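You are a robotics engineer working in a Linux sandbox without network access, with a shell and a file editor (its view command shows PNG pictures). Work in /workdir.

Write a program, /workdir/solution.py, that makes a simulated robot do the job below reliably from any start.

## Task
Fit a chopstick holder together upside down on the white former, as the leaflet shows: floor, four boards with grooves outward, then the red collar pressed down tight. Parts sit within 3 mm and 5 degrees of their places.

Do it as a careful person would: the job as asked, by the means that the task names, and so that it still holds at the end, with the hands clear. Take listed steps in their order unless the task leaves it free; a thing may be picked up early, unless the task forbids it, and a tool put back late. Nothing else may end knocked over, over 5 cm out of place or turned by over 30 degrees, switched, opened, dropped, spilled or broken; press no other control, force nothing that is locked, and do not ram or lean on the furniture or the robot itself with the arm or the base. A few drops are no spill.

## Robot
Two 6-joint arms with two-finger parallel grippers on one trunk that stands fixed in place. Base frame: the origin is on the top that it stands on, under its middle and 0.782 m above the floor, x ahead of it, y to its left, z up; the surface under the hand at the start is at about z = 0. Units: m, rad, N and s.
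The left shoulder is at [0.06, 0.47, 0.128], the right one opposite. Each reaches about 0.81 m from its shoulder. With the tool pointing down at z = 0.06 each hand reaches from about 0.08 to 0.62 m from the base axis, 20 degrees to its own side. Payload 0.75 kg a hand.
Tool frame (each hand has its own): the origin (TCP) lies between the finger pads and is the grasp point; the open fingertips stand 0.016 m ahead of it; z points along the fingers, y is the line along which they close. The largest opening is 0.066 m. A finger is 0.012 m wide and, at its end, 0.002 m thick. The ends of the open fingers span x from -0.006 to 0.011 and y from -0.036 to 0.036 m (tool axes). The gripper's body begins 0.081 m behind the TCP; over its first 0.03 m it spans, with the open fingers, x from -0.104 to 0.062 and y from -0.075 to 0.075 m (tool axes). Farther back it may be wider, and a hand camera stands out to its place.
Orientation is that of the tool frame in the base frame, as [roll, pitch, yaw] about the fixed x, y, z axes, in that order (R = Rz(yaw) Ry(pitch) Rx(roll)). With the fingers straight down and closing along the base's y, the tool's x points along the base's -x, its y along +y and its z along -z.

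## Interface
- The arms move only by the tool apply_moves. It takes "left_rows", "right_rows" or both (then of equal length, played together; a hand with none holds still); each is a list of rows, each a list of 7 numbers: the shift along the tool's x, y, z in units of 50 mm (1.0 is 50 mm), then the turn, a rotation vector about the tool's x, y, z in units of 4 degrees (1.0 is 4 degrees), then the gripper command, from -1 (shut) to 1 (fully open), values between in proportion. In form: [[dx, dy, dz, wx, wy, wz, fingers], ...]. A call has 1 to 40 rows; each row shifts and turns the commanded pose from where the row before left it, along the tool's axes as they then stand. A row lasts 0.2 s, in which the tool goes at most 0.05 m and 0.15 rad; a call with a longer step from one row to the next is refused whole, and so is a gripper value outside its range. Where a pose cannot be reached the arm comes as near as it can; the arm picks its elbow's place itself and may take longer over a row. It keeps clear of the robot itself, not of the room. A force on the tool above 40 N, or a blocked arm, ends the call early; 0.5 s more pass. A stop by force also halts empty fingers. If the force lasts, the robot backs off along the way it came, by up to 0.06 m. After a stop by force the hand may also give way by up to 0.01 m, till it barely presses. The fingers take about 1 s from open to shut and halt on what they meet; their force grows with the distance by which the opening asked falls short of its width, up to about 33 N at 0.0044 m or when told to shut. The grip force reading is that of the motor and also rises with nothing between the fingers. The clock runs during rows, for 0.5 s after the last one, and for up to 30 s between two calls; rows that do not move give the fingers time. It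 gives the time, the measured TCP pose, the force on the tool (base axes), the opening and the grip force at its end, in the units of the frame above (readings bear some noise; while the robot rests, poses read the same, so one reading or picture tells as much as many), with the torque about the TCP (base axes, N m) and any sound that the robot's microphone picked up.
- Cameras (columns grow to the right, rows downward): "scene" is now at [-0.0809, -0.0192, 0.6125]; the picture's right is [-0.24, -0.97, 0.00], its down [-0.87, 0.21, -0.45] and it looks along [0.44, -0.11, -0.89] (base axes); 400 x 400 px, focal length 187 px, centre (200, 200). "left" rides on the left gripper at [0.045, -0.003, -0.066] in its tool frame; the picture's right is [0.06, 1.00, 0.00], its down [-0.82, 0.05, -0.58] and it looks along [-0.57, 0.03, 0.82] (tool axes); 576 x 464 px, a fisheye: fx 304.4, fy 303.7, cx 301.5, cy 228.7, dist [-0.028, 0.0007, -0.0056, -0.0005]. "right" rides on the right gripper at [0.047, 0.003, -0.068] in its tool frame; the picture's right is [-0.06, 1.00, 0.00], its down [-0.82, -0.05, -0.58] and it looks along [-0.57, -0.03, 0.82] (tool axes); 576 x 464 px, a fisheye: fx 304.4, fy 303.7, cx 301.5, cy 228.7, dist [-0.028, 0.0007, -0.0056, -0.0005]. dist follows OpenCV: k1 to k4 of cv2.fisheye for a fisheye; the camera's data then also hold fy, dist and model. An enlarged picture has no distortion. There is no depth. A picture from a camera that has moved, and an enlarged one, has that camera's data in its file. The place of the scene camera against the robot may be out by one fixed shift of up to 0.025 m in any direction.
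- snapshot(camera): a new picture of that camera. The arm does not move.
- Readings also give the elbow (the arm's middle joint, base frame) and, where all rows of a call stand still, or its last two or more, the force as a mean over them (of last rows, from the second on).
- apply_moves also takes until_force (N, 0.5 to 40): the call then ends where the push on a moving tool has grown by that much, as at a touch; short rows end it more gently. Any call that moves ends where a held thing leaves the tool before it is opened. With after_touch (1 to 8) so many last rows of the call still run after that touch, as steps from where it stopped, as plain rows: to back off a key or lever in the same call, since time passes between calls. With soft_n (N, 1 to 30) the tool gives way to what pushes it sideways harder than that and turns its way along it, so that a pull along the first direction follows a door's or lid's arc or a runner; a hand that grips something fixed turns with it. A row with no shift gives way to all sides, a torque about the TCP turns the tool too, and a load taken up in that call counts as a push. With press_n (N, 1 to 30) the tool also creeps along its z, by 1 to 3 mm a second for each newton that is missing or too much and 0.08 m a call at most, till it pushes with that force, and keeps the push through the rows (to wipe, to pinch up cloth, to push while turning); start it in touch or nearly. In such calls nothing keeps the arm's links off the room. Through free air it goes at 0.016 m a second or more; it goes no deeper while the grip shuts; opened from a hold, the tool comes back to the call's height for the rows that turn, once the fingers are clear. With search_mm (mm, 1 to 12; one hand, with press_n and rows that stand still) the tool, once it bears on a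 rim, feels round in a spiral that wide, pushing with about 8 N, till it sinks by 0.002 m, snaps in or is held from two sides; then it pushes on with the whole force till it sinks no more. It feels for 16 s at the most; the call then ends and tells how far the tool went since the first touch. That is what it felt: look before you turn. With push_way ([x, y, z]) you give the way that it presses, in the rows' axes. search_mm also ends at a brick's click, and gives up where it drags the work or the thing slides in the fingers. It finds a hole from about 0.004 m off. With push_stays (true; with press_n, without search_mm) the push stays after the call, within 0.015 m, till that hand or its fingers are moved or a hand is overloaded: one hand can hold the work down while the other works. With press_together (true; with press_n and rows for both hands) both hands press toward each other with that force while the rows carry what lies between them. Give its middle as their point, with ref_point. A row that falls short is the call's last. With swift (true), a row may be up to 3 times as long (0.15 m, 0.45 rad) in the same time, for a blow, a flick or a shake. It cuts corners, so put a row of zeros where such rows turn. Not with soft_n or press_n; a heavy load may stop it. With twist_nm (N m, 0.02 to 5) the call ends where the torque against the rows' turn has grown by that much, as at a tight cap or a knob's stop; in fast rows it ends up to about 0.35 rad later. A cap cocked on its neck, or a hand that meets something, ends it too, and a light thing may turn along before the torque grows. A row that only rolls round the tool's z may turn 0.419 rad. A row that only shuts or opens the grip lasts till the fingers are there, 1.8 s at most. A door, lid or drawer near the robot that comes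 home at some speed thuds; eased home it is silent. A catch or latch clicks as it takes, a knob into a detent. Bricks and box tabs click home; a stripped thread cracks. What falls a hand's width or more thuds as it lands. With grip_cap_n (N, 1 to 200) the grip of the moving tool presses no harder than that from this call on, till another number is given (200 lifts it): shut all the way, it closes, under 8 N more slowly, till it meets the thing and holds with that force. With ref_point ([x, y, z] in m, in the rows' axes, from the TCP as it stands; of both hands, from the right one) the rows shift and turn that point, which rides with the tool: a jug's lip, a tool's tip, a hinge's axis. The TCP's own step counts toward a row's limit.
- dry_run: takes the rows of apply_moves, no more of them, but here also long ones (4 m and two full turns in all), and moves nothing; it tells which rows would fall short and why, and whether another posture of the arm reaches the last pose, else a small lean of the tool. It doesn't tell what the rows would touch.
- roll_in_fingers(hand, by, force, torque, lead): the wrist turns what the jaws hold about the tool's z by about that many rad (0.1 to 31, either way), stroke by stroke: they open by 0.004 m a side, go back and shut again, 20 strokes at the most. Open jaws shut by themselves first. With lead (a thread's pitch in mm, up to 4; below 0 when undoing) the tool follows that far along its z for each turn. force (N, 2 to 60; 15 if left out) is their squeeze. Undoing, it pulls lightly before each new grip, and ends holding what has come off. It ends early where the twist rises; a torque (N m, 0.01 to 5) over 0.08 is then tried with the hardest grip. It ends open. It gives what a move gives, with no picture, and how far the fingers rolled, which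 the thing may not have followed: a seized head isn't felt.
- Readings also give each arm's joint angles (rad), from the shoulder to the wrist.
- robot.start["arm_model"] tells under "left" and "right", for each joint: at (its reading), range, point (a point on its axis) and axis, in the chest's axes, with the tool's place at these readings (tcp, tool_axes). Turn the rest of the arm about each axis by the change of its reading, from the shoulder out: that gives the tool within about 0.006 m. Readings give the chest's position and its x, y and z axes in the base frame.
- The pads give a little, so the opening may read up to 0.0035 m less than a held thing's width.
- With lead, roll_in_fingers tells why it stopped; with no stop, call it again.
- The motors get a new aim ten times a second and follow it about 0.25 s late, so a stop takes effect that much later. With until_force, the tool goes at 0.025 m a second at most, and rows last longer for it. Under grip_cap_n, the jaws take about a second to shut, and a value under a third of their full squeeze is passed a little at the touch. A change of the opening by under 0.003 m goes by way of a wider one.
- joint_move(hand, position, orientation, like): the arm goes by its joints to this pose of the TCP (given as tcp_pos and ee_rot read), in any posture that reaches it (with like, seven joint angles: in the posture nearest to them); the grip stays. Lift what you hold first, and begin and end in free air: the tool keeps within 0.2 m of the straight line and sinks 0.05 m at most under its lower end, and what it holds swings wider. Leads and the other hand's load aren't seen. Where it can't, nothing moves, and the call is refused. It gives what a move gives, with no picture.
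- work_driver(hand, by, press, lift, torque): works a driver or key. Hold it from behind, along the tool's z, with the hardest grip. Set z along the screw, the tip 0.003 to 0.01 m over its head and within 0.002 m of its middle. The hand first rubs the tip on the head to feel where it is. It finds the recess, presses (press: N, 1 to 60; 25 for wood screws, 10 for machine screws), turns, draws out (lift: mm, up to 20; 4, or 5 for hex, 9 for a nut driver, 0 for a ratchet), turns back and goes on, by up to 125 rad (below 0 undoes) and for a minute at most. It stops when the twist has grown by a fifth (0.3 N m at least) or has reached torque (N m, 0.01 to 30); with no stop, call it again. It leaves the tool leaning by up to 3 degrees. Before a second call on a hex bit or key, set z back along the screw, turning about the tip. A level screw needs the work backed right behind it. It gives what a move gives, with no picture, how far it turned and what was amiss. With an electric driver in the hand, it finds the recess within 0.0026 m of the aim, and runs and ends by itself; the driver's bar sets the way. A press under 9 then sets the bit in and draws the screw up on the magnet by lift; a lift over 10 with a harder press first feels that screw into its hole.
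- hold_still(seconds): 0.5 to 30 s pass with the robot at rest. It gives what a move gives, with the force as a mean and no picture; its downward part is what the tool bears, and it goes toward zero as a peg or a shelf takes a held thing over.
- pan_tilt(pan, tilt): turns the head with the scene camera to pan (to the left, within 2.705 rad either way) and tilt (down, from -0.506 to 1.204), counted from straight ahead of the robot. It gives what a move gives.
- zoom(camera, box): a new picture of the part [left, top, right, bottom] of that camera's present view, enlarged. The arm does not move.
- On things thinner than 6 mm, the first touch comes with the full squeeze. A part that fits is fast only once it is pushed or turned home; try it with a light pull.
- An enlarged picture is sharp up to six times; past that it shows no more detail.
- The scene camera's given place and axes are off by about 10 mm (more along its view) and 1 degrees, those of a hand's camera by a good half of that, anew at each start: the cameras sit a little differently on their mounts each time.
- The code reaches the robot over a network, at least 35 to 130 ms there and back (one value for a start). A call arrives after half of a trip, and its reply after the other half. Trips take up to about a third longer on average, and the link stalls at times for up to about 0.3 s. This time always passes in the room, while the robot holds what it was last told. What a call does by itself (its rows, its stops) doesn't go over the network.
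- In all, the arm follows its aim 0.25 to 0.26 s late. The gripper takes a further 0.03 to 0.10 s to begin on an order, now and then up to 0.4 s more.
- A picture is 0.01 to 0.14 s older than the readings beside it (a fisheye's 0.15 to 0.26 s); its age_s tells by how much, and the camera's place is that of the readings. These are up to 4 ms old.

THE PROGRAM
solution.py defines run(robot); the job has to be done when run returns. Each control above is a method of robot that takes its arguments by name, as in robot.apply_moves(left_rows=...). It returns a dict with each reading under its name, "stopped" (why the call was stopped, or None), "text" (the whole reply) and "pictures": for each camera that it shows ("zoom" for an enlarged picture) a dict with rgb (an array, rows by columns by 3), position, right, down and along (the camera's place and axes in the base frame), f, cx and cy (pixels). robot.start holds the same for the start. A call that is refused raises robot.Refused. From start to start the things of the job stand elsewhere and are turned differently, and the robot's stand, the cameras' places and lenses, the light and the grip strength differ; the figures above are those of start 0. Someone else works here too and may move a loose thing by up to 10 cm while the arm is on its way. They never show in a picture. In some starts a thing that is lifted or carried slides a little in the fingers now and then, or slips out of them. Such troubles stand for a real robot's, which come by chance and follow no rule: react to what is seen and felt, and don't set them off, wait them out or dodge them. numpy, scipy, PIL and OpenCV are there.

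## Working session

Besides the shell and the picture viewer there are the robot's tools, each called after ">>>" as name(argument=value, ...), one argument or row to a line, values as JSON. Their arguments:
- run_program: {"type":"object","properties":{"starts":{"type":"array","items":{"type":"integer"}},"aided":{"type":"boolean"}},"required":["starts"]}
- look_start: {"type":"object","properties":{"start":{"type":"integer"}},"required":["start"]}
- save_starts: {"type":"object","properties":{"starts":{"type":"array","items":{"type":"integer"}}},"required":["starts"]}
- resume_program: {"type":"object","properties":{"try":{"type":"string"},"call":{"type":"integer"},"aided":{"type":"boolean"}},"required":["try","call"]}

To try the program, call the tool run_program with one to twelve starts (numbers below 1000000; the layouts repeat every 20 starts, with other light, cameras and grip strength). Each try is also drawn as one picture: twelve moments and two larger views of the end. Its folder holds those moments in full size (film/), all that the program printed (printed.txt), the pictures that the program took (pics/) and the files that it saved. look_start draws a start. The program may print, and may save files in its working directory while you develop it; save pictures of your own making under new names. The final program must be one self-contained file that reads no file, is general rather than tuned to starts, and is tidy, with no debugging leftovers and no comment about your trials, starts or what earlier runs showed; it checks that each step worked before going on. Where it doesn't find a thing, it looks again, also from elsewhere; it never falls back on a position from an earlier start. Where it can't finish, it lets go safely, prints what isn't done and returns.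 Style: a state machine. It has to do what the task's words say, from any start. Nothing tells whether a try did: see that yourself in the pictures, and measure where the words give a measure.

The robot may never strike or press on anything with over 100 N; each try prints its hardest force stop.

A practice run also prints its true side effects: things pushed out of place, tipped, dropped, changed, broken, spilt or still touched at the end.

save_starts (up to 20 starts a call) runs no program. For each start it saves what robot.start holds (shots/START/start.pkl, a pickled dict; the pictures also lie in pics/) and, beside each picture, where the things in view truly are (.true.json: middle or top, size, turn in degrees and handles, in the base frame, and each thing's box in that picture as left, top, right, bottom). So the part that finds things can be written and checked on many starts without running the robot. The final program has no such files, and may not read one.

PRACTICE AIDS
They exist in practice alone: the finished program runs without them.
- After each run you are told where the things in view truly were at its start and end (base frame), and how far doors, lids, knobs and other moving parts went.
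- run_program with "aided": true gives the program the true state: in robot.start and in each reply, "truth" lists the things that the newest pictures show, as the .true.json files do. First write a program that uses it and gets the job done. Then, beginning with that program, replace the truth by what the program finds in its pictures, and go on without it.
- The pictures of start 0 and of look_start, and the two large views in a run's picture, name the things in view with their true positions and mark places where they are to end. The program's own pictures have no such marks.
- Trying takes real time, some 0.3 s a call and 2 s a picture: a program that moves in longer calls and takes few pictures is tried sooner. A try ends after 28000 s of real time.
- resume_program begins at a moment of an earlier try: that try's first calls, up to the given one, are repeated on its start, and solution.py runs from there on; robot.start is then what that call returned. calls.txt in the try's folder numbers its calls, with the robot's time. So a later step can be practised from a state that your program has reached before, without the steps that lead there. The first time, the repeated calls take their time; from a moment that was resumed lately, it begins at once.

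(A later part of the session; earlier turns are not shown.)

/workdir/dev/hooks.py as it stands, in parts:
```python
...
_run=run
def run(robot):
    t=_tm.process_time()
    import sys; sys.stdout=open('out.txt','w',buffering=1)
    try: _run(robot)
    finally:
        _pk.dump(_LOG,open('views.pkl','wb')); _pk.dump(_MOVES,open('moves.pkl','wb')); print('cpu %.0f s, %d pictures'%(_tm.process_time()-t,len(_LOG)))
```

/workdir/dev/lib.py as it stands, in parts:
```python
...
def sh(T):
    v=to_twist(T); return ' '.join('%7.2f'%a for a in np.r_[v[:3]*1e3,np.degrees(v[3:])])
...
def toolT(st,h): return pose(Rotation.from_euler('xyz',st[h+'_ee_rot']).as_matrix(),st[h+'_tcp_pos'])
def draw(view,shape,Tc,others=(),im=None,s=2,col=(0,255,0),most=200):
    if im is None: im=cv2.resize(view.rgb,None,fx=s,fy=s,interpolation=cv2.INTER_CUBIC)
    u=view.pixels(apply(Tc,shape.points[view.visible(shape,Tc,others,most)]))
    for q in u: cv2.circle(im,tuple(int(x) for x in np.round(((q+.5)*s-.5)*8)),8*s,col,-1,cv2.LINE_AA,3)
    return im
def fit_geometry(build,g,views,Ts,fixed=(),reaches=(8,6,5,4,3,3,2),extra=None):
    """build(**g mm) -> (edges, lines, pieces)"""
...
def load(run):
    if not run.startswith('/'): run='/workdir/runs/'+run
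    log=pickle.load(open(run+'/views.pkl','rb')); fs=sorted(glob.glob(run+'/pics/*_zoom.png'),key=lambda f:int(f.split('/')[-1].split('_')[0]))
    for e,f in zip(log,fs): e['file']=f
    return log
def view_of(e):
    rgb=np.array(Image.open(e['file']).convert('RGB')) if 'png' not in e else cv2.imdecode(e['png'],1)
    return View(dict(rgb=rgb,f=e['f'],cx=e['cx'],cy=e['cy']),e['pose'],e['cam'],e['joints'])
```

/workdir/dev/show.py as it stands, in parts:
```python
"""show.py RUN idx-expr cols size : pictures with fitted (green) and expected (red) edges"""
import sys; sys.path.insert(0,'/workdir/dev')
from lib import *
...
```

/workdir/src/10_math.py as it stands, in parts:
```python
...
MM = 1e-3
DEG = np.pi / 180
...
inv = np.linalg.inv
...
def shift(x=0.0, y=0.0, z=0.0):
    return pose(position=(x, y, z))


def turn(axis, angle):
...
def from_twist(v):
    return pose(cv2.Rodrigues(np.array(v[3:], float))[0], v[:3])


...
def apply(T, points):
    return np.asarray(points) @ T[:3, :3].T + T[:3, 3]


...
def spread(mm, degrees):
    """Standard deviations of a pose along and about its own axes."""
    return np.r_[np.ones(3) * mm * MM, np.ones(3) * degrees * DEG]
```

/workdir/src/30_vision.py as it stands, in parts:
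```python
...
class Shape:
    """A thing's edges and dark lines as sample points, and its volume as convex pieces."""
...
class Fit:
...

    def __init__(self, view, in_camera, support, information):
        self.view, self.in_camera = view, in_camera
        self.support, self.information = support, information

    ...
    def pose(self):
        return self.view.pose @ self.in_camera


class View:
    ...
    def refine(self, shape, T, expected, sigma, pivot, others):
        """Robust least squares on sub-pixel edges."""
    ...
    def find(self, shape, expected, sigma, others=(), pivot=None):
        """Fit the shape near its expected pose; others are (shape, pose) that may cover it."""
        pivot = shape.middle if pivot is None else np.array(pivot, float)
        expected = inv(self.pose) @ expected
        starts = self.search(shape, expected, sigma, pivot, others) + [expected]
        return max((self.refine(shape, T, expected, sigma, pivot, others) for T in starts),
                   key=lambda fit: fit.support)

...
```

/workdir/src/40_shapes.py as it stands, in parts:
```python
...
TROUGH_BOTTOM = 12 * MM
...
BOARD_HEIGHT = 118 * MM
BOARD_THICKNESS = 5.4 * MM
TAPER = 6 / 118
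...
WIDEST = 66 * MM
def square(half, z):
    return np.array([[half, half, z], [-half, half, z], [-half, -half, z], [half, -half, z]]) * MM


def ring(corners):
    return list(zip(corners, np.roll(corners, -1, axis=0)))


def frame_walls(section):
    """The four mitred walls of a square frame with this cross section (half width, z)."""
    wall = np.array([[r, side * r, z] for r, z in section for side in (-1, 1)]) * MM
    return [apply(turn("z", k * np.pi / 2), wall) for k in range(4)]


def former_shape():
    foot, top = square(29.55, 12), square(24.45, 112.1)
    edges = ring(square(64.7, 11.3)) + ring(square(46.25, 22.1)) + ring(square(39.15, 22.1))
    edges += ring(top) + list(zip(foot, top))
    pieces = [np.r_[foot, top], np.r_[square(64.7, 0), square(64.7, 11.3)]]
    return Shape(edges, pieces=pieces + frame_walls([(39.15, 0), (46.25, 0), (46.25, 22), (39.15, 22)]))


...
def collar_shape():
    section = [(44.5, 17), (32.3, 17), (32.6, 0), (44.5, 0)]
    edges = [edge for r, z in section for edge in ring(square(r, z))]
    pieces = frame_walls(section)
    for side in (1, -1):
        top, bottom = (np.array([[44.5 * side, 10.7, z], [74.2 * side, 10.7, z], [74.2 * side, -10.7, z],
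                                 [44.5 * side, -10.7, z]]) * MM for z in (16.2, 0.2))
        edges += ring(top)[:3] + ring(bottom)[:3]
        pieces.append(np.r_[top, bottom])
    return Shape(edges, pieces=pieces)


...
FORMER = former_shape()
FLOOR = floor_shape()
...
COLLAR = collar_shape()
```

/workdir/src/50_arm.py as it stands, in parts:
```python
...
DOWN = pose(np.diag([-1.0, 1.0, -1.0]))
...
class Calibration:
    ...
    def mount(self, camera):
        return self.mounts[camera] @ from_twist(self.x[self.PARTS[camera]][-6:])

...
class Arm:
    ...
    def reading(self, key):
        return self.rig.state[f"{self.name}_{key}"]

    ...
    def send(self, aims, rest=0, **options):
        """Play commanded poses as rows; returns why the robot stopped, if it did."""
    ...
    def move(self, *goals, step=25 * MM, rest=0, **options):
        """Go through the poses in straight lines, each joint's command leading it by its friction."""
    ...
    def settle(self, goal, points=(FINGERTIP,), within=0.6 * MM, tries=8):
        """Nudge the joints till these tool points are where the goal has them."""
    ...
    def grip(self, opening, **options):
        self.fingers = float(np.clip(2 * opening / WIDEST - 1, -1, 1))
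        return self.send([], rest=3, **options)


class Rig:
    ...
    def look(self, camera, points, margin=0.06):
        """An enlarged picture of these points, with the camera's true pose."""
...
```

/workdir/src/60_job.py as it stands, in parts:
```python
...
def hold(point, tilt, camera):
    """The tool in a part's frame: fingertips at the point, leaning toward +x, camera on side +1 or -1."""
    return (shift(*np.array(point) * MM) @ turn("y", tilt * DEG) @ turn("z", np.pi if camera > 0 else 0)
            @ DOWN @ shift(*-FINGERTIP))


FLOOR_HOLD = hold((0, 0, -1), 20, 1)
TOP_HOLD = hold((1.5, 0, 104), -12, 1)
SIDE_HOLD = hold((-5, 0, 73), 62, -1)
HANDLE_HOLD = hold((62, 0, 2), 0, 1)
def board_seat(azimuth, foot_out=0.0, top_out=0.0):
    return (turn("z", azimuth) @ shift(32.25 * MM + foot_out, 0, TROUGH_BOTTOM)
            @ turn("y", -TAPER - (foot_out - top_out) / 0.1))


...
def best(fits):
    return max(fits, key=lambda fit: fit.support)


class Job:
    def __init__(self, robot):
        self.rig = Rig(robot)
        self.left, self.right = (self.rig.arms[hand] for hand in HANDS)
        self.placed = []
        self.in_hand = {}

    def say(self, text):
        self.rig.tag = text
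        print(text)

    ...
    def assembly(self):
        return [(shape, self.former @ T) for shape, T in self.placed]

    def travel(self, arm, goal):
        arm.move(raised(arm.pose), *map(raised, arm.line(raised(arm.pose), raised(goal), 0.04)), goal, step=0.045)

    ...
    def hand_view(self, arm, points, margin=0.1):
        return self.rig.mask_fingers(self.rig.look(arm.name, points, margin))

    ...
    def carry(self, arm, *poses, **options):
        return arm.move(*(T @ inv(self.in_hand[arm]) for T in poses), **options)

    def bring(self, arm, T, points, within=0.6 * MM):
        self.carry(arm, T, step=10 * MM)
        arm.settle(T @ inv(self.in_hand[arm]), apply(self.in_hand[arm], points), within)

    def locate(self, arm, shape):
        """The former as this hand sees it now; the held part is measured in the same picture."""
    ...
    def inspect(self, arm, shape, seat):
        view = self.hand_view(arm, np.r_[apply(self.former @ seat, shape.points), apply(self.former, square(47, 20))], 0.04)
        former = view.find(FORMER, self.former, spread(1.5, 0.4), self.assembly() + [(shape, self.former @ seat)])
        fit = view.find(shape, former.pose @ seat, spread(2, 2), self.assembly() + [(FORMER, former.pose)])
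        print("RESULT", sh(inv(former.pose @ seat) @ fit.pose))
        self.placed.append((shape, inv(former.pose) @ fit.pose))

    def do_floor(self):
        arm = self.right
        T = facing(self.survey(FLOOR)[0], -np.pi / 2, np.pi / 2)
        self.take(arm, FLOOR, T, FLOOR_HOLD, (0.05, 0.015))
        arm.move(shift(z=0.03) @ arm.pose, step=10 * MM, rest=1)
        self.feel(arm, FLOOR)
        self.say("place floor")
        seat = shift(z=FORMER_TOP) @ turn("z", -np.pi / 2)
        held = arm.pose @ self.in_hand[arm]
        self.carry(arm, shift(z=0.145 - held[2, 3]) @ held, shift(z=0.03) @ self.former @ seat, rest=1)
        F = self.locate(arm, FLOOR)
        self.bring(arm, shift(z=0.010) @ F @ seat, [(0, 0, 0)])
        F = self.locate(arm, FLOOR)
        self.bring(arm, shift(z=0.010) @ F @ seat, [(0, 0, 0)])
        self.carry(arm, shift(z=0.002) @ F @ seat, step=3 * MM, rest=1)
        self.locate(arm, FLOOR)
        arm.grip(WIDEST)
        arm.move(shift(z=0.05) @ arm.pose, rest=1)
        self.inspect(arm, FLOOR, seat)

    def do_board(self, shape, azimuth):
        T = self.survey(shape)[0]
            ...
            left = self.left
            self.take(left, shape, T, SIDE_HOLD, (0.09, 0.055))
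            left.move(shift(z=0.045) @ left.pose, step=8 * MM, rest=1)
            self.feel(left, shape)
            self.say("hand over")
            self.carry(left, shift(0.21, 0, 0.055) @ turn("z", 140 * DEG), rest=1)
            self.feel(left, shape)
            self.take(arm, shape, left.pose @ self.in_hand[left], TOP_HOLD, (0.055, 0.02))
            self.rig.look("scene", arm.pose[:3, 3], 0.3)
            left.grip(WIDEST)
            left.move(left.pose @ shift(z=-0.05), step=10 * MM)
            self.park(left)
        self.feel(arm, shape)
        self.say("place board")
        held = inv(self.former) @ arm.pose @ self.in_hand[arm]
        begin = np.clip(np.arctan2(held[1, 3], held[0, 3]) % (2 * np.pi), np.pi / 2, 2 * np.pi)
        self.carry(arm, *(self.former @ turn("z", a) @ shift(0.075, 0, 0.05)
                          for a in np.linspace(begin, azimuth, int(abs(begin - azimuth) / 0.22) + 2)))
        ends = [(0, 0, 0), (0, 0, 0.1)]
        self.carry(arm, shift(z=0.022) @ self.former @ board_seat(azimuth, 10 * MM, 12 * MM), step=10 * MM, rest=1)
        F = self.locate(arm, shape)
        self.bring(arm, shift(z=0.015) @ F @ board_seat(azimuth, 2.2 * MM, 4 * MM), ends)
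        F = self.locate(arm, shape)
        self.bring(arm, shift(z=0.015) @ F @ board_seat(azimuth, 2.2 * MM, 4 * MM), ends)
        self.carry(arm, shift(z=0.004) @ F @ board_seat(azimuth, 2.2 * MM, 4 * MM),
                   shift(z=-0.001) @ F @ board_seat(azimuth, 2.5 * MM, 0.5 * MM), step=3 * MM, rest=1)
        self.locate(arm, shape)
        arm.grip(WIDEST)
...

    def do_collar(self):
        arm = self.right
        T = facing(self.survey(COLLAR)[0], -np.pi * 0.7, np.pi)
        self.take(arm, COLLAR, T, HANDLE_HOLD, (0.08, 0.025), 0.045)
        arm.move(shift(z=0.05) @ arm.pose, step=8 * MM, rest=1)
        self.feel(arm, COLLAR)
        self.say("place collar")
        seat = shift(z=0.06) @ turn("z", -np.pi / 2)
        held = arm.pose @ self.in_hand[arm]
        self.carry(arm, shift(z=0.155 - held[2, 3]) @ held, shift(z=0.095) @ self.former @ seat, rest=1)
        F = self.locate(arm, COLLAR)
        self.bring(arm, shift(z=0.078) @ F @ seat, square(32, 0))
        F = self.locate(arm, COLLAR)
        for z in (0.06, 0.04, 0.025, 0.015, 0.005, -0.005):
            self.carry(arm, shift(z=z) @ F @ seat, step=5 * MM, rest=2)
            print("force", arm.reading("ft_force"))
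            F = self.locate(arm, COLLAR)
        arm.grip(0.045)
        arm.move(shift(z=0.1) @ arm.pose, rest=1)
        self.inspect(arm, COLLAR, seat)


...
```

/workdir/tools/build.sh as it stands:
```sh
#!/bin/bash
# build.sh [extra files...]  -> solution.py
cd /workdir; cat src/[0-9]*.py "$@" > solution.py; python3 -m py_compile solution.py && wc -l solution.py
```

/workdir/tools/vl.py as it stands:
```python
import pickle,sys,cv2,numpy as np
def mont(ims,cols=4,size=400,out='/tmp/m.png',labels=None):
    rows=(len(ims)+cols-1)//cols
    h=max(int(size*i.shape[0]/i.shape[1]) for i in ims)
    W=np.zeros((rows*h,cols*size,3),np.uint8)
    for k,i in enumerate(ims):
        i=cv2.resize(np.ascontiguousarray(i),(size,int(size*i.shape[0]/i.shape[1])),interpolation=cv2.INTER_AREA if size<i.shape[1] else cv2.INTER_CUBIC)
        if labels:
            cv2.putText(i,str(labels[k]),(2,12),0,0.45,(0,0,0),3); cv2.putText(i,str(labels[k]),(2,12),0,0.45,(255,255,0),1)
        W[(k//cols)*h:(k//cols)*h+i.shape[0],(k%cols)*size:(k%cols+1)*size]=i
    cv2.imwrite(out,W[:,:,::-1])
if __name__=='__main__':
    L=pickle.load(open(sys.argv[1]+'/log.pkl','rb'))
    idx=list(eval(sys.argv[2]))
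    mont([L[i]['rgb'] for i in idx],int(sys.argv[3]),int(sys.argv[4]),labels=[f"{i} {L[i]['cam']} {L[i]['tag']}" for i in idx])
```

View /tmp/m.png

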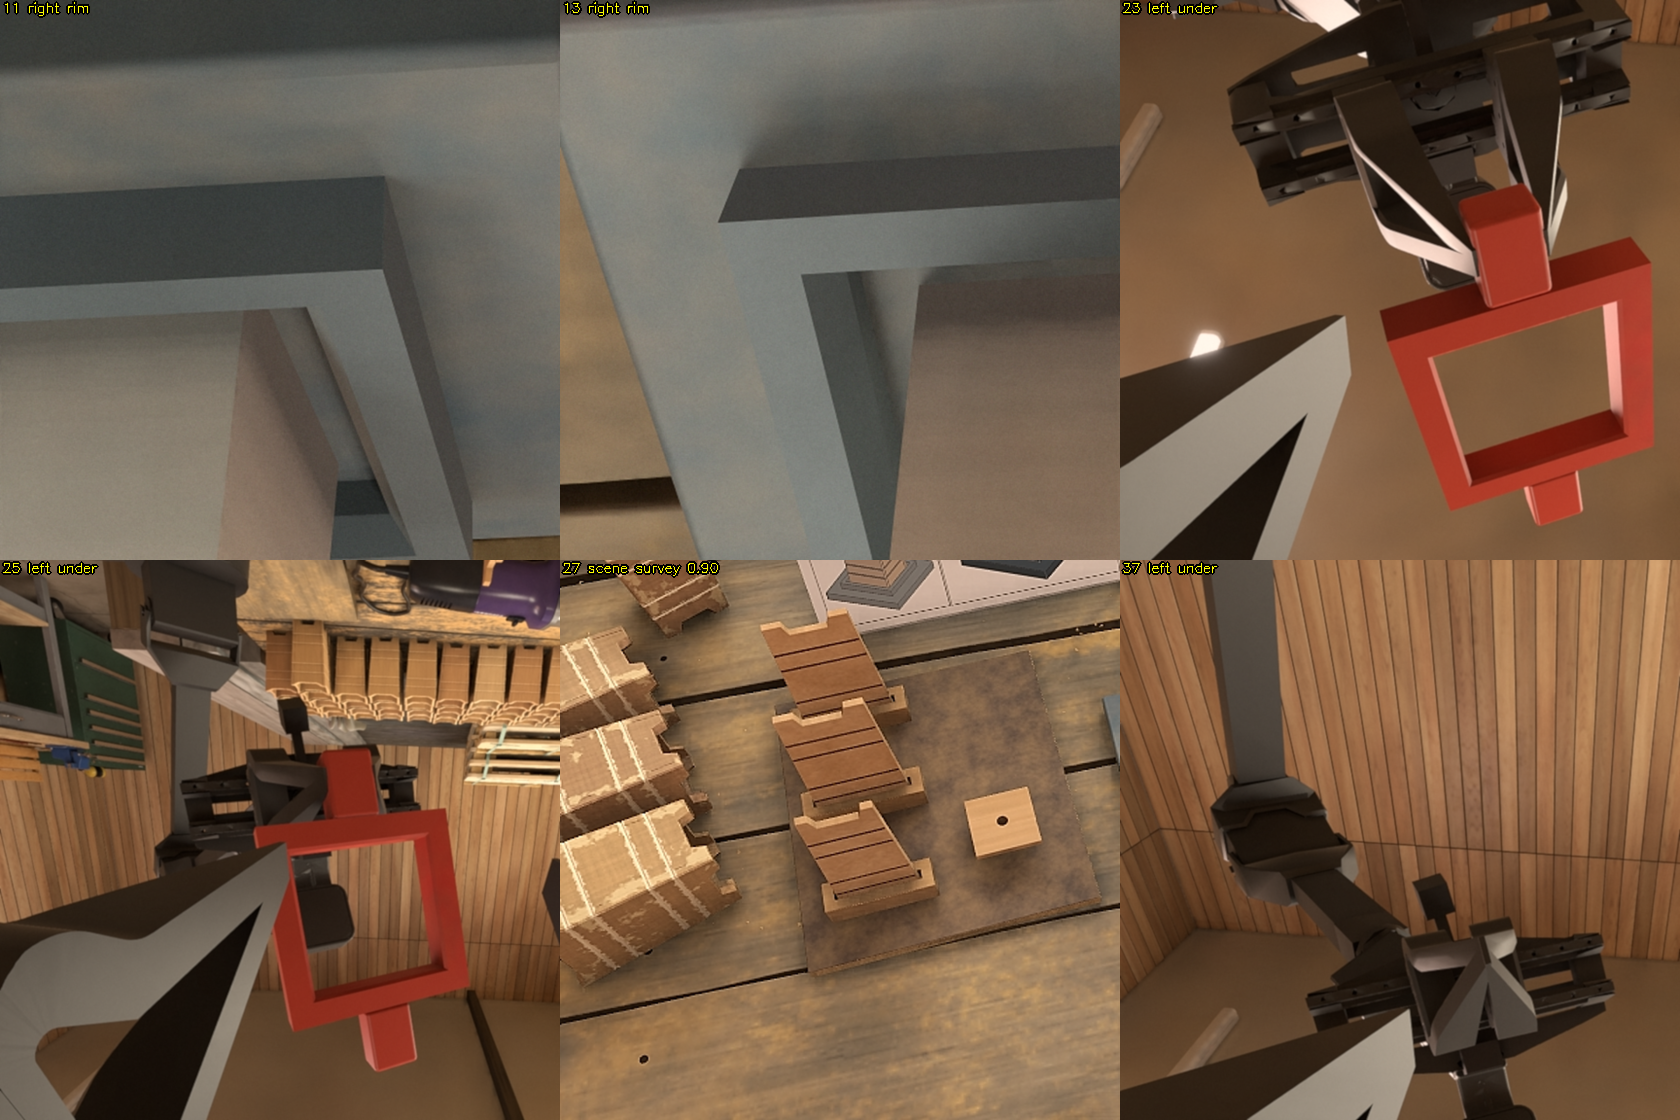

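```bash
cd /workdir && cat > /tmp/t2.py <<'EOF'
import sys; sys.path.insert(0,'/workdir/dev')
from lib import *
log=load('010_start0'); log9=load('009_start0')
def build(o,it,ib,h,hw,hl,z0,z1,ob):
    section=[(o,h),(it,h),(ib,0),(ob,0)]
    edges=[e for r,z in section for e in ring(square(r,z))]+list(zip(square(o,h),square(ob,0)))+list(zip(square(it,h),square(ib,0)))
    pieces=frame_walls(section)
    for side in (1,-1):
        top,bottom=(np.array([[o*side,hw,z],[hl*side,hw,z],[hl*side,-hw,z],[o*side,-hw,z]])*MM for z in (z1,z0))
        edges+=ring(top)[:3]+ring(bottom)[:3]; pieces.append(np.r_[top,bottom])
    return edges,[],pieces
g=dict(o=44.5,it=32.4,ib=33.4,h=17,hw=10.7,hl=74.2,z0=.2,z1=16.2,ob=44.5)
views=[];Ts=[]
for L,ids in ((log,(18,19,20)),(log9,(105,109))):
    for i in ids:
        v=view_of(L[i]); f=L[i]['fits'][0]; v.masked=np.unpackbits(f['mask'])[:v.masked.size].reshape(v.masked.shape); views.append(v); Ts.append(f['in_camera'])
S=Shape(*build(**g))
for i in (21,23,25):
    e=log[i]; v=view_of(e); T=toolT(e['state'],'right')@inv(HANDLE_HOLD)
    rng=np.random.default_rng(1)
    f=best(v.find(S,T@from_twist(rng.normal(size=6)*spread(12,5)),spread(10,4)) for _ in range(12)); print(i,f.support)
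    if f.support>.55: views.append(v); Ts.append(f.in_camera)
g,Ts=fit_geometry(build,g,views,Ts,fixed=('o',),reaches=(12,10,8,8,6,5,4,3,3,2))
S=Shape(*build(**g))
fits=[v.refine(S,T,T,spread(3,2),S.middle,()) for v,T in zip(views,Ts)]; print([round(f.support,2) for f in fits]); print([sh(f.pose) for f in fits[:4]])
ims=[draw(v,S,T) for v,T in zip(views,Ts)]
def bf(a,b,c,zb):
    foot, top = square(29.55, 12), square(24.45, 112.1)
    edges = ring(square(64.7, 11.3)) + ring(square(46.25, 22.1)) + ring(square(39.15, 22.1))+ring(square(a,zb))+ring(square(b,zb))+ring(square(c,zb))
    edges += ring(top) + list(zip(foot, top))
    pieces = [np.r_[foot, top], np.r_[square(64.7, 0), square(64.7, 11.3)]]
    return edges,[],pieces + frame_walls([(35.5, 12), (46.25, 12), (46.25, 22), (39.15, 22)])
vs=[];Ts=[]
for i in (2,3,4,5,6,7,8,10,12):
    v=view_of(log[i]); f=max((f for f in log[i]['fits'] if f['shape']=='FORMER'),key=lambda f:f['support']); v.masked=np.unpackbits(f['mask'])[:v.masked.size].reshape(v.masked.shape); vs.append(v); Ts.append(f['in_camera'])
g,Ts=fit_geometry(bf,dict(a=35.9,b=46.3,c=29.6,zb=12),vs,Ts,fixed=('zb',))
mont([ims[0],ims[2],ims[-2],draw(vs[-1],Shape(*bf(**g)),Ts[-1])],2,650)
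EOF
python3 /tmp/t2.py
```

```text
21 0.7329182250840376
23 0.7272656249048605
25 0.7250991907668924
{'o': 44.5, 'it': 32.1, 'ib': 32.35, 'h': 16.24, 'hw': 10.83, 'hl': 73.58, 'z0': 0.45, 'z1': 15.77, 'ob': 44.27} med 0.26
[np.float64(0.8), np.float64(0.77), np.float64(0.75), np.float64(0.79), np.float64(0.61), np.float64(0.77), np.float64(0.73), np.float64(0.77)]
[' 263.28 -320.55   10.47    1.09   -0.10 -175.75', ' 263.18 -320.56   10.09    1.14   -0.06 -175.81', ' 263.15 -320.64    9.83    1.06   -0.16 -175.65', ' 263.23 -321.20   10.60    0.98   -0.11 -175.82']
{'a': 35.63, 'b': 46.25, 'c': 29.6, 'zb': 12.0} med 0.19
```

View /tmp/m.png

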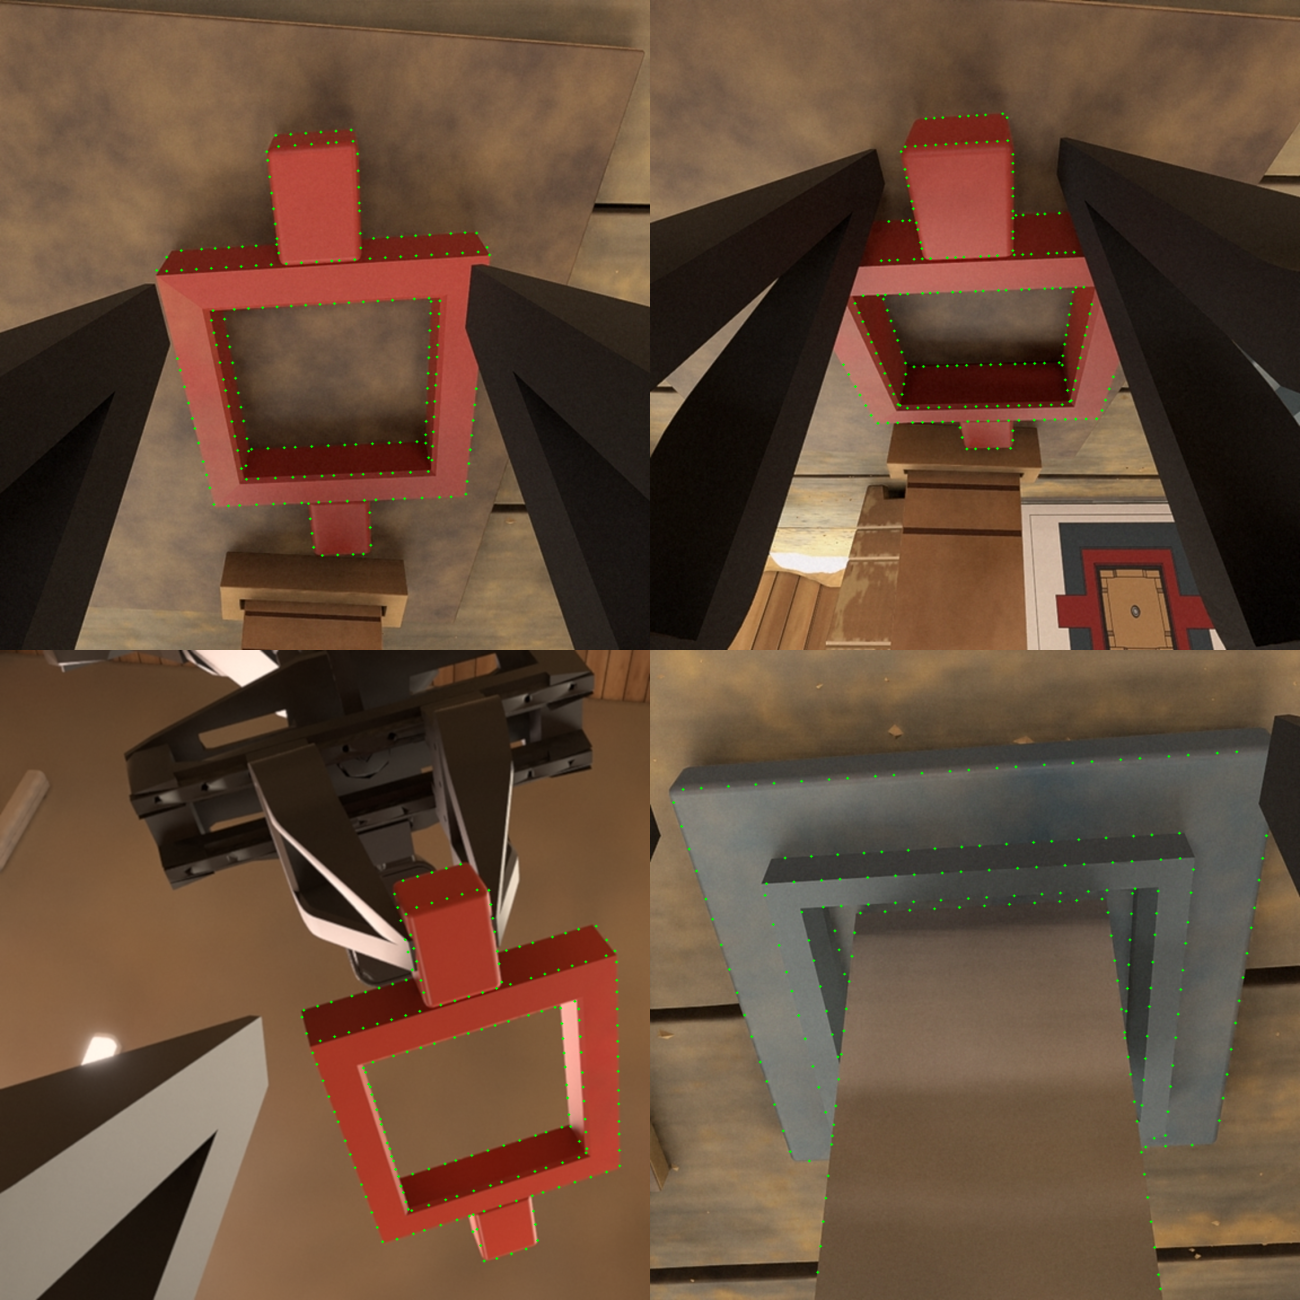

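```bash
cd /workdir && cat > /tmp/t3.py <<'EOF'
import sys; sys.path.insert(0,'/workdir/dev')
from lib import *
log=load('010_start0'); log9=load('009_start0')
def crop(e):
    rgb=view_of(e).rgb.astype(float); m=((rgb[...,0]>1.7*rgb[...,1])&(rgb[...,0]>60)&(rgb[...,1]<1.35*rgb[...,2]+8)).astype(np.uint8)
    n,l,st,_=cv2.connectedComponentsWithStats(cv2.morphologyEx(m,cv2.MORPH_OPEN,np.ones((5,5)))); x,y,w,h,_=st[1+st[1:,4].argmax()]
    c=(x+w//2,y+h//2); r=int(w*.55); a=rgb[max(c[1]-r,0):c[1]+r,max(c[0]-r,0):c[0]+r]
    return (255*(a/255)**.7).astype(np.uint8)
mont([crop(log[18]),crop(log[21]),crop(log[23]),view_of(log9[109]).rgb],2,650)
EOF
python3 /tmp/t3.py
```

```text
(no output)
```

View /tmp/m.png

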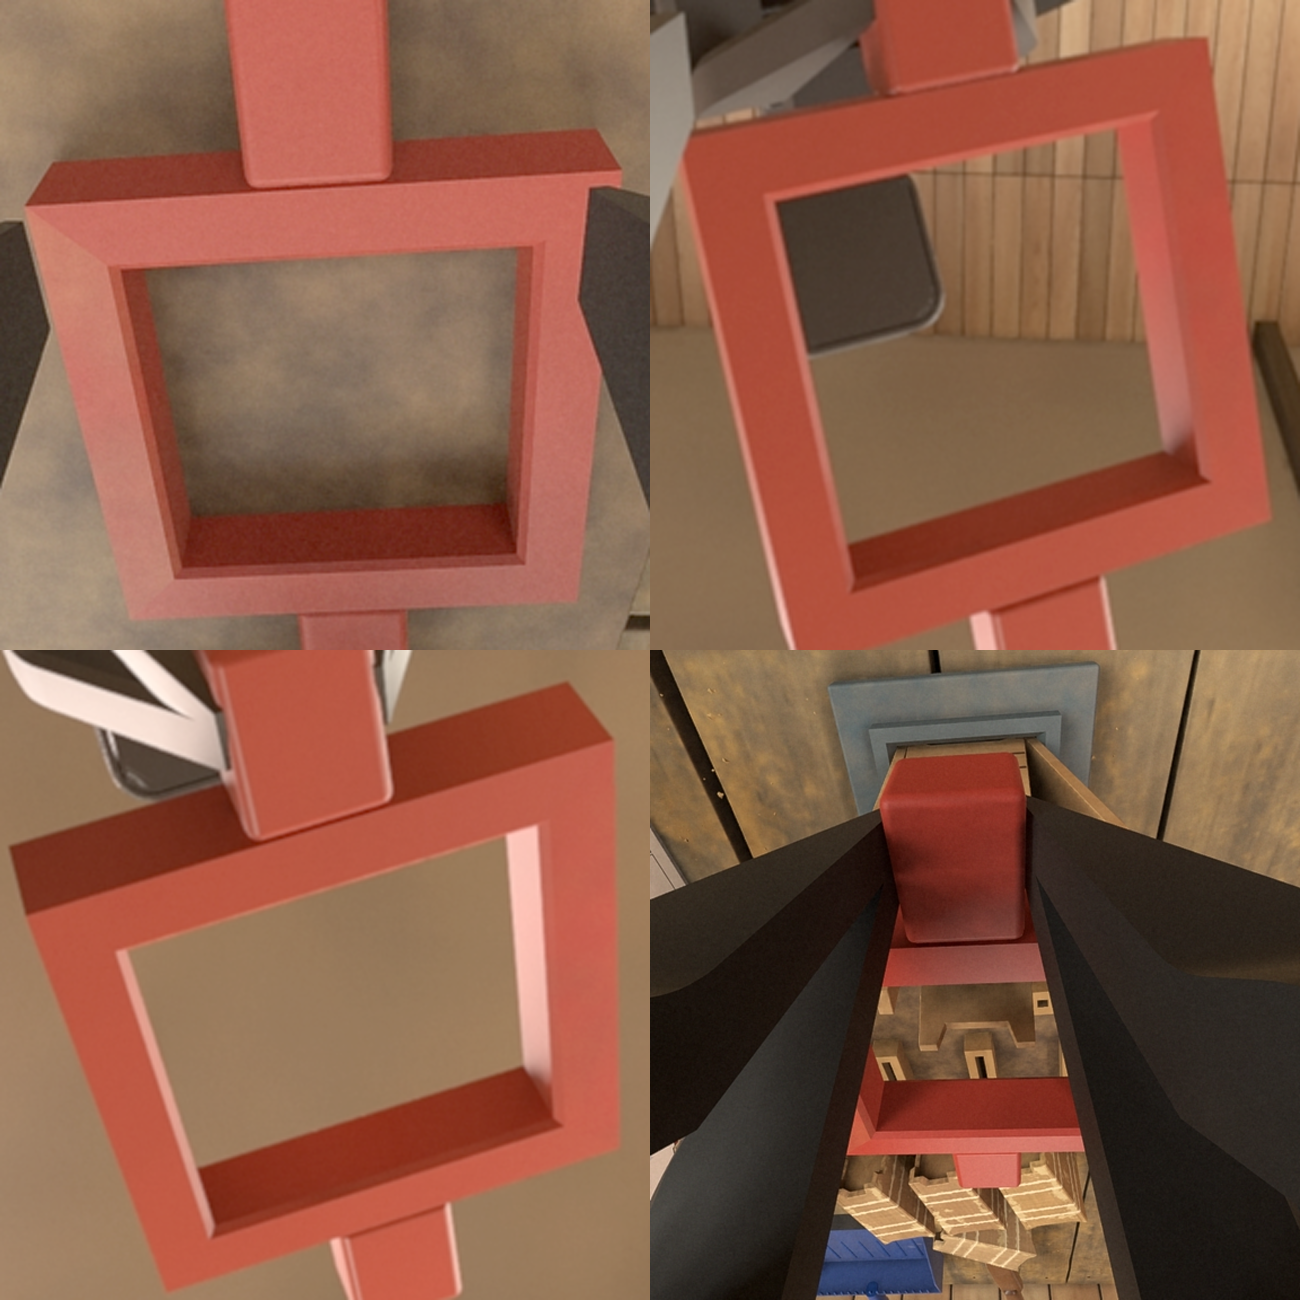

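```bash
cd /workdir && python3 - <<'EOF'
s=open('/tmp/t2.py').read()
s=s[:s.index('def bf(')]
s=s.replace("def build(o,it,ib,h,hw,hl,z0,z1,ob):","def build(o,it,ib,h,hw,hl,z0,z1,ct,cb,dt,db):")
s=s.replace("section=[(o,h),(it,h),(ib,0),(ob,0)]","ob=o; section=[(o,h),(ct,h),(it,h-dt),(ib,db),(cb,0),(ob,0)]")
s=s.replace("list(zip(square(it,h),square(ib,0)))","list(zip(square(it,h-dt),square(ib,db)))")
s=s.replace("it=32.4,ib=33.4,h=17,hw=10.7,hl=74.2,z0=.2,z1=16.2,ob=44.5","it=32.0,ib=32.0,h=18,hw=10.8,hl=74.0,z0=1.2,z1=16.8,ct=33.5,cb=33.5,dt=2,db=2").replace("o=44.5","o=44").replace("(12,10,8,8,6,5,4,3,3,2)","(6,5,4,4,3,3,2,2)")
s=s.replace("g,Ts=fit_geometry","Ts=[v.find(S,v.pose@T,spread(2,1)).in_camera for v,T in zip(views,Ts)]\ng,Ts=fit_geometry")
open('/tmp/t2b.py','w').write(s)
EOF
python3 /tmp/t2b.py; cat shots/0/pics/000_scene.true.json | python3 -c "
import json,sys
d=json.load(sys.stdin)
print([k for k in d])
for t in d['things']:
    if any(w in t['name'] for w in ('collar','side','floor','former')): print(t)
print({k:v for k,v in d.items() if k!='things'})"
cat > /tmp/t4.py <<'EOF'
import sys; sys.path.insert(0,'/workdir/dev')
from lib import *
M=pickle.load(open('/workdir/runs/009_start0/moves.pkl','rb'))
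np.set_printoptions(precision=1,formatter={'float':lambda x:'%6.1f'%x})
for m in M:
    if m['hand']=='right' and (96<m['call']<112 or 162<m['call']<173 or 218<m['call']<232):
        print(m['call'],'dq',np.clip((m['q1']-m['q0'])*1e3,-99,99),'lead',(m['a1']-m['q1'])*1e3)
EOF
python3 /tmp/t4.py
```

```text
21 0.8271364930045522
23 0.8330791756233076
25 0.8020488128252455
{'o': 44.0, 'it': 32.06, 'ib': 32.03, 'h': 17.71, 'hw': 10.66, 'hl': 73.6, 'z0': 1.24, 'z1': 16.76, 'ct': 33.47, 'cb': 33.55, 'dt': 1.56, 'db': 1.4} med 0.14
[np.float64(0.9), np.float64(0.95), np.float64(0.92), np.float64(0.89), np.float64(0.85), np.float64(0.83), np.float64(0.88), np.float64(0.83)]
[' 262.71 -320.55   10.63   -0.29   -0.22 -175.78', ' 262.63 -320.53    9.92   -0.30   -0.23 -175.82', ' 262.60 -320.63    9.36   -0.12   -0.27 -175.69', ' 262.66 -321.20   10.76   -0.38   -0.26 -175.84']
['time_s', 'things']
{'name': 'narrow side board', 'centre': [0.251, 0.103, 0.068], 'size': [0.059, 0.006, 0.118], 'yaw': -87.0, 'tilt': 0, 'foot_top_z': [0.009, 0.127], 'box': [123, 185, 149, 205]}
{'name': 'narrow side board', 'centre': [0.369, -0.331, 0.068], 'size': [0.059, 0.006, 0.118], 'yaw': -94.0, 'tilt': 0, 'foot_top_z': [0.009, 0.127], 'box': [241, 134, 262, 156]}
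{'name': 'wide side board', 'centre': [0.411, 0.112, 0.068], 'size': [0.07, 0.006, 0.118], 'yaw': -87.0, 'tilt': 0, 'foot_top_z': [0.009, 0.127], 'box': [116, 145, 143, 168]}
{'name': 'wide side board', 'centre': [0.331, 0.108, 0.068], 'size': [0.07, 0.006, 0.118], 'yaw': -87.0, 'tilt': 0, 'foot_top_z': [0.009, 0.127], 'box': [118, 163, 147, 186]}
{'name': 'floor piece', 'centre': [0.282, 0.01, 0.028], 'size': [0.048, 0.048, 0.005], 'yaw': -87.0, 'tilt': 0, 'foot_top_z': [0.025, 0.03], 'box': [158, 182, 174, 197]}
{'name': 'clamping collar', 'centre': [0.262, -0.324, 0.018], 'size': [0.149, 0.089, 0.018], 'yaw': 4.0, 'tilt': 0, 'foot_top_z': [0.009, 0.027], 'box': [240, 161, 273, 196]}
{'name': 'gluing former', 'centre': [0.325, -0.15, 0.06], 'size': [0.13, 0.13, 0.119], 'yaw': -90.0, 'tilt': 0, 'foot_top_z': [0.0, 0.119], 'box': [186, 150, 227, 193]}
{'time_s': 0.0}
97 dq [  13.1   20.8   -8.9    3.9  -12.3   16.9] lead [   1.6   11.2   -9.9    0.8   -3.4   -2.1]
98 dq [   0.7    5.9   -8.8   -0.5    2.4   -2.8] lead [  -0.5    8.0   -4.1   -2.2   -1.6   -4.4]
99 dq [  -0.1   -0.8    1.1   -0.2   -1.7   -3.9] lead [  -2.5   -4.0    9.3   -3.7   -1.2   -2.7]
100 dq [  -1.0    0.6    1.6   -2.6    0.8    4.2] lead [  -3.4  -14.1   12.6   -2.5   -0.5   -2.6]
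101 dq [   0.4   -2.7   11.4   -1.4   -1.8    2.0] lead [  -4.8  -14.3    4.4    2.6   -0.1   -7.2]
102 dq [  -2.2   -0.9   -1.3    6.1   -0.5   -7.2] lead [  -3.9  -13.7  -10.9   -0.9    2.9   -4.6]
103 dq [   0.1    1.7  -10.6   -3.7    4.1    2.0] lead [  -0.5  -12.9   -7.3   -0.6    0.7    0.5]
104 dq [  -0.8   -1.9    1.8    0.5   -4.7    1.2] lead [   1.6  -12.0    5.6   -0.3    1.0   -0.1]
105 dq [   0.6    0.2    1.1    1.2    2.4    0.8] lead [   2.6   -8.8    6.4   -2.0    1.0   -1.6]
107 dq [   4.3   -1.3    6.6   -3.4   -6.8   -0.7] lead [  -0.0  -10.9    5.0   -1.6    0.2   -3.3]
108 dq [  -0.0    1.5   -1.7   -0.3    5.4   -0.1] lead [  -3.0  -10.5   -3.2    2.2    0.4   -3.4]
109 dq [  -3.8   -0.2   -0.8    8.8    0.8   -1.7] lead [  -2.3  -12.8   -4.0   -4.4   -3.0   -2.0]
110 dq [   0.4   -1.9   -0.4   -8.0   -0.9   -0.2] lead [   0.3  -11.6   -3.4   -3.0   -3.6    1.7]
111 dq [  16.2   42.4   -6.1  -14.1   -4.3   20.7] lead [   2.8   11.6   -4.4   -6.7    1.0    5.9]
163 dq [   0.8   -9.0   10.9    3.7  -10.2   -0.5] lead [  -0.4  -12.9    6.9    0.2   -3.1   -6.0]
164 dq [   0.8    1.0   -0.2   -0.8    4.1   -6.0] lead [  -1.7   -5.3    4.7   -2.6   -1.8   -3.1]
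165 dq [   0.4   -0.5    0.3   -0.9   -0.5    5.7] lead [  -3.5   -0.2    2.9   -3.7   -4.1   -2.7]
166 dq [  -0.2    0.2   -0.3    0.0    0.1   -0.2] lead [  -5.0    6.1    0.6   -4.9   -6.4   -5.3]
167 dq [  -0.8    0.5   -1.7   -5.8   -0.5    0.6] lead [  -5.8    7.0    0.8   -0.2   -8.3   -8.4]
168 dq [  -1.2    1.5    2.0    4.9   -6.4   -5.3] lead [  -5.3    6.3    3.8   -0.3   -3.8   -6.2]
169 dq [  -0.3    0.6   -0.2    0.8    0.4   -0.7] lead [  -3.2    3.1    1.1   -1.6    5.1    2.9]
170 dq [  -0.0   -0.4   -0.9    0.2    7.6   -0.1] lead [   0.0   -1.7   -0.0   -2.8    1.6    5.9]
171 dq [   0.3   -0.7    1.3   -4.9   -0.6   11.9] lead [   0.5   -4.7    0.2    0.9   -4.4   -3.0]
172 dq [ -13.9  -17.3   80.2   42.6  -96.5  -53.7] lead [  -6.3   -8.1    4.4    5.6   -0.1   -7.3]
220 dq [  -9.6   30.7  -23.6   -9.7    8.5   -8.4] lead [  -6.2   11.1   -7.4   -1.7    1.9   -7.7]
221 dq [  -3.6    3.9   -3.4    0.2   -3.7   -7.4] lead [  -7.8    9.8   -4.5    1.6    0.0   -5.0]
222 dq [  -2.7   -0.3    0.9    3.1   -2.0    1.2] lead [  -6.7    4.9    6.5   -0.0    4.6    1.5]
223 dq [   0.2    0.3    0.1   -0.2    1.3    3.0] lead [  -2.7    0.7    8.4   -1.8    6.9    0.1]
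224 dq [  -0.4   -0.9    6.9   -0.1   -0.1    3.6] lead [   1.3   -3.3    3.5   -3.1    9.3   -5.1]
225 dq [   2.7   -0.4   -1.5   -1.6   10.2    0.8] lead [  -0.2   -4.1   -7.4   -2.6    1.5  -10.9]
226 dq [   0.3    0.4   -2.5   -1.2   -4.0   -7.0] lead [  -1.9   -4.0   -8.4    0.2   -5.3   -9.8]
227 dq [  -0.1   -0.4    0.3    1.4   -8.1   -1.9] lead [  -3.6   -4.7   -9.6    0.3   -1.0   -3.3]
228 dq [  -0.6    0.1   -0.8    0.8    0.1    4.4] lead [  -4.7   -4.5  -10.0   -0.4    5.1   -1.3]
230 dq [   2.9   -0.1   -1.5   -1.9    0.8    5.1] lead [   2.9  -11.5    1.3   -6.4    3.6    0.8]
231 dq [   2.8   -0.9    1.5   -6.6   -0.0   -1.0] lead [  -0.5  -12.8    6.1   -2.7    2.2   -1.2]
```

```bash
cd /workdir
python3 - <<'EOF'
p='/workdir/src/40_shapes.py'; s=open(p).read()
s=s.replace("BOARD_THICKNESS = 5.4 * MM","BOARD_THICKNESS = 5.5 * MM")
s=s.replace("frame_walls([(39.15, 0), (46.25, 0), (46.25, 22), (39.15, 22)])","frame_walls([(35.6, 12), (46.25, 12), (46.25, 22), (39.15, 22)])")
s=s.replace("section = [(44.5, 17), (32.3, 17), (32.6, 0), (44.5, 0)]","section = [(44.45, 18), (33.85, 18), (32.4, 16.5), (32.4, 1.5), (33.85, 0), (44.45, 0)]")
s=s.replace("""np.array([[44.5 * side, 10.7, z], [74.2 * side, 10.7, z], [74.2 * side, -10.7, z],
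                                 [44.5 * side, -10.7, z]]) * MM for z in (16.2, 0.2))""","""np.array([[44.5, 10.8, z], [74.3, 10.8, z], [74.3, -10.8, z], [44.5, -10.8, z]])
                       * (side, 1, 1) * MM for z in (16.9, 1.2))""")
open(p,'w').write(s)
p='/workdir/src/60_job.py'; s=open(p).read()
s=s.replace("TOP_HOLD = hold((1.5, 0, 104), -12, 1)","TOP_HOLD = hold((1.5, 0, 105), 4, 1)")
s=s.replace('''        self.carry(arm, *(self.former @ turn("z", a) @ shift(0.075, 0, 0.05)
''','''        self.carry(arm, *(self.former @ turn("z", a) @ shift(0.095, 0, 0.05) @ turn("y", -14 * DEG)
''')
a=s.index("        self.carry(arm, shift(z=0.022) @ self.former @ board_seat"); b=s.index("    def do_collar")
s=s[:a]+'''        upright = turn("z", azimuth) @ shift(32.9 * MM, 0, TROUGH_BOTTOM)
        self.carry(arm, self.former @ upright @ shift(0.010, 0, 0.022), step=10 * MM, rest=1)
        F = self.locate(arm, shape)
        self.bring(arm, F @ upright @ shift(0.0015, 0, 0.014), ends)
        F = self.locate(arm, shape)
        self.bring(arm, F @ upright @ shift(0.0005, 0, 0.004), ends)
        self.carry(arm, F @ upright @ shift(0.0003, 0, -0.0015), step=2 * MM, rest=1)
        self.locate(arm, shape)
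        print("BEFORE RELEASE", sh(inv(F @ upright) @ arm.pose @ self.in_hand[arm]), arm.reading("ft_force"))
        arm.grip(WIDEST)
        arm.move(shift(z=0.03) @ arm.pose, step=8 * MM)
        self.placed.append((shape, upright))
        self.seats.append(board_seat(azimuth))
        self.review(azimuth / DEG - 180)
        self.nudge(azimuth, F)
        self.review(azimuth / DEG - 180)

    def nudge(self, azimuth, F):
        self.say("nudge")
        arm = self.right

        def at(r, z=113):
            return F @ turn("z", azimuth) @ hold((r + 7.9, 0, z), 0, 1)
        arm.grip(0.5 * MM)
        self.travel(arm, at(45))
        arm.settle(at(45), within=1 * MM)
        arm.move(at(38), at(28), step=1 * MM, rest=2)
        self.rig.look("right", apply(F, square(40, 120)))
        arm.move(at(32), step=0.25 * MM)
        arm.move(at(39), step=0.7 * MM)
        arm.move(at(45, 150))
        arm.grip(WIDEST)

    def review(self, yaw):
        self.say("review")
        arm = self.right
        eye = shift(*apply(self.former, (0, 0, 0.265)))
        self.travel(arm, eye @ turn("z", yaw * DEG) @ turn("y", 20 * DEG) @ DOWN @ shift(*-self.rig.calibration.mount("right")[:3, 3]))
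        arm.send([], 1)
        view = self.hand_view(arm, apply(self.former, square(55, 130)), 0.03)
        former = view.find(FORMER, self.former, spread(1.5, 0.4), self.assembly())
        F = former.pose
        for i, ((shape, T), seat) in enumerate(zip(self.placed, self.seats)):
            others = [(s, F @ P) for k, (s, P) in enumerate(self.placed) if k != i] + [(FORMER, F)]
            if shape in (FLOOR, COLLAR):
                fit = view.find(shape, F @ seat, spread([1, 1, 3], 2), others)
            else:
                fit = best(view.find(shape, F @ seat @ turn("y", a * DEG), spread([0.4, 1.5, 1], [0.5, 2, 0.7]), others, (0, 0, 0))
                           for a in (0, 3, 10, 17))
            self.placed[i] = (shape, inv(F) @ fit.pose)
            print("RESULT", i, "%.2f" % fit.support, sh(inv(F @ seat) @ fit.pose))

'''+s[b:]
s=s.replace("        self.placed = []\n","        self.placed, self.seats = [], []\n").replace("        self.inspect(arm, FLOOR, seat)\n","        self.inspect(arm, FLOOR, seat)\n        self.seats.append(seat)\n")
s=s.replace('''            self.rig.look("scene", arm.pose[:3, 3], 0.3)\n''','')
a=s.index("        self.bring(arm, shift(z=0.078) @ F @ seat, square(32, 0))"); b=s.index("def run(robot)")
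s=s[:a]+'''
        def at(away, z, dip):
            return F @ turn("z", -np.pi / 2) @ shift(-away * MM, -away * MM, z * MM) @ from_twist(np.array([0, 0, 0, 1, -1, 0]) * dip * DEG)
        self.bring(arm, at(6, 146, 9), square(32, 0), 1 * MM)
        F = self.locate(arm, COLLAR)
        self.bring(arm, at(6, 133, 9), square(32, 0), 1 * MM)
        for way in ((-4, 133, 9), (-3.5, 126, 4), (-2, 120, 0), (0, 105, 0), (0, 80, 0), (0, 70, 0), (0, 64, 0), (0, 58, 0), (0, 50, 0)):
            self.carry(arm, at(*way), step=2 * MM, rest=2)
            print("way", way, "force", arm.reading("ft_force"))
            F = self.locate(arm, COLLAR)
            self.rig.look("scene", apply(F, square(60, 110)), 0.03)
        arm.grip(0.045)
        arm.move(shift(z=0.1) @ arm.pose, rest=1)
        arm.grip(WIDEST)
        self.placed.append((COLLAR, seat))
        self.seats.append(seat)
        self.review(90)


'''+s[b:]
open(p,'w').write(s)
EOF
bash tools/build.sh dev/hooks.py
```

```text
1126 solution.py
```

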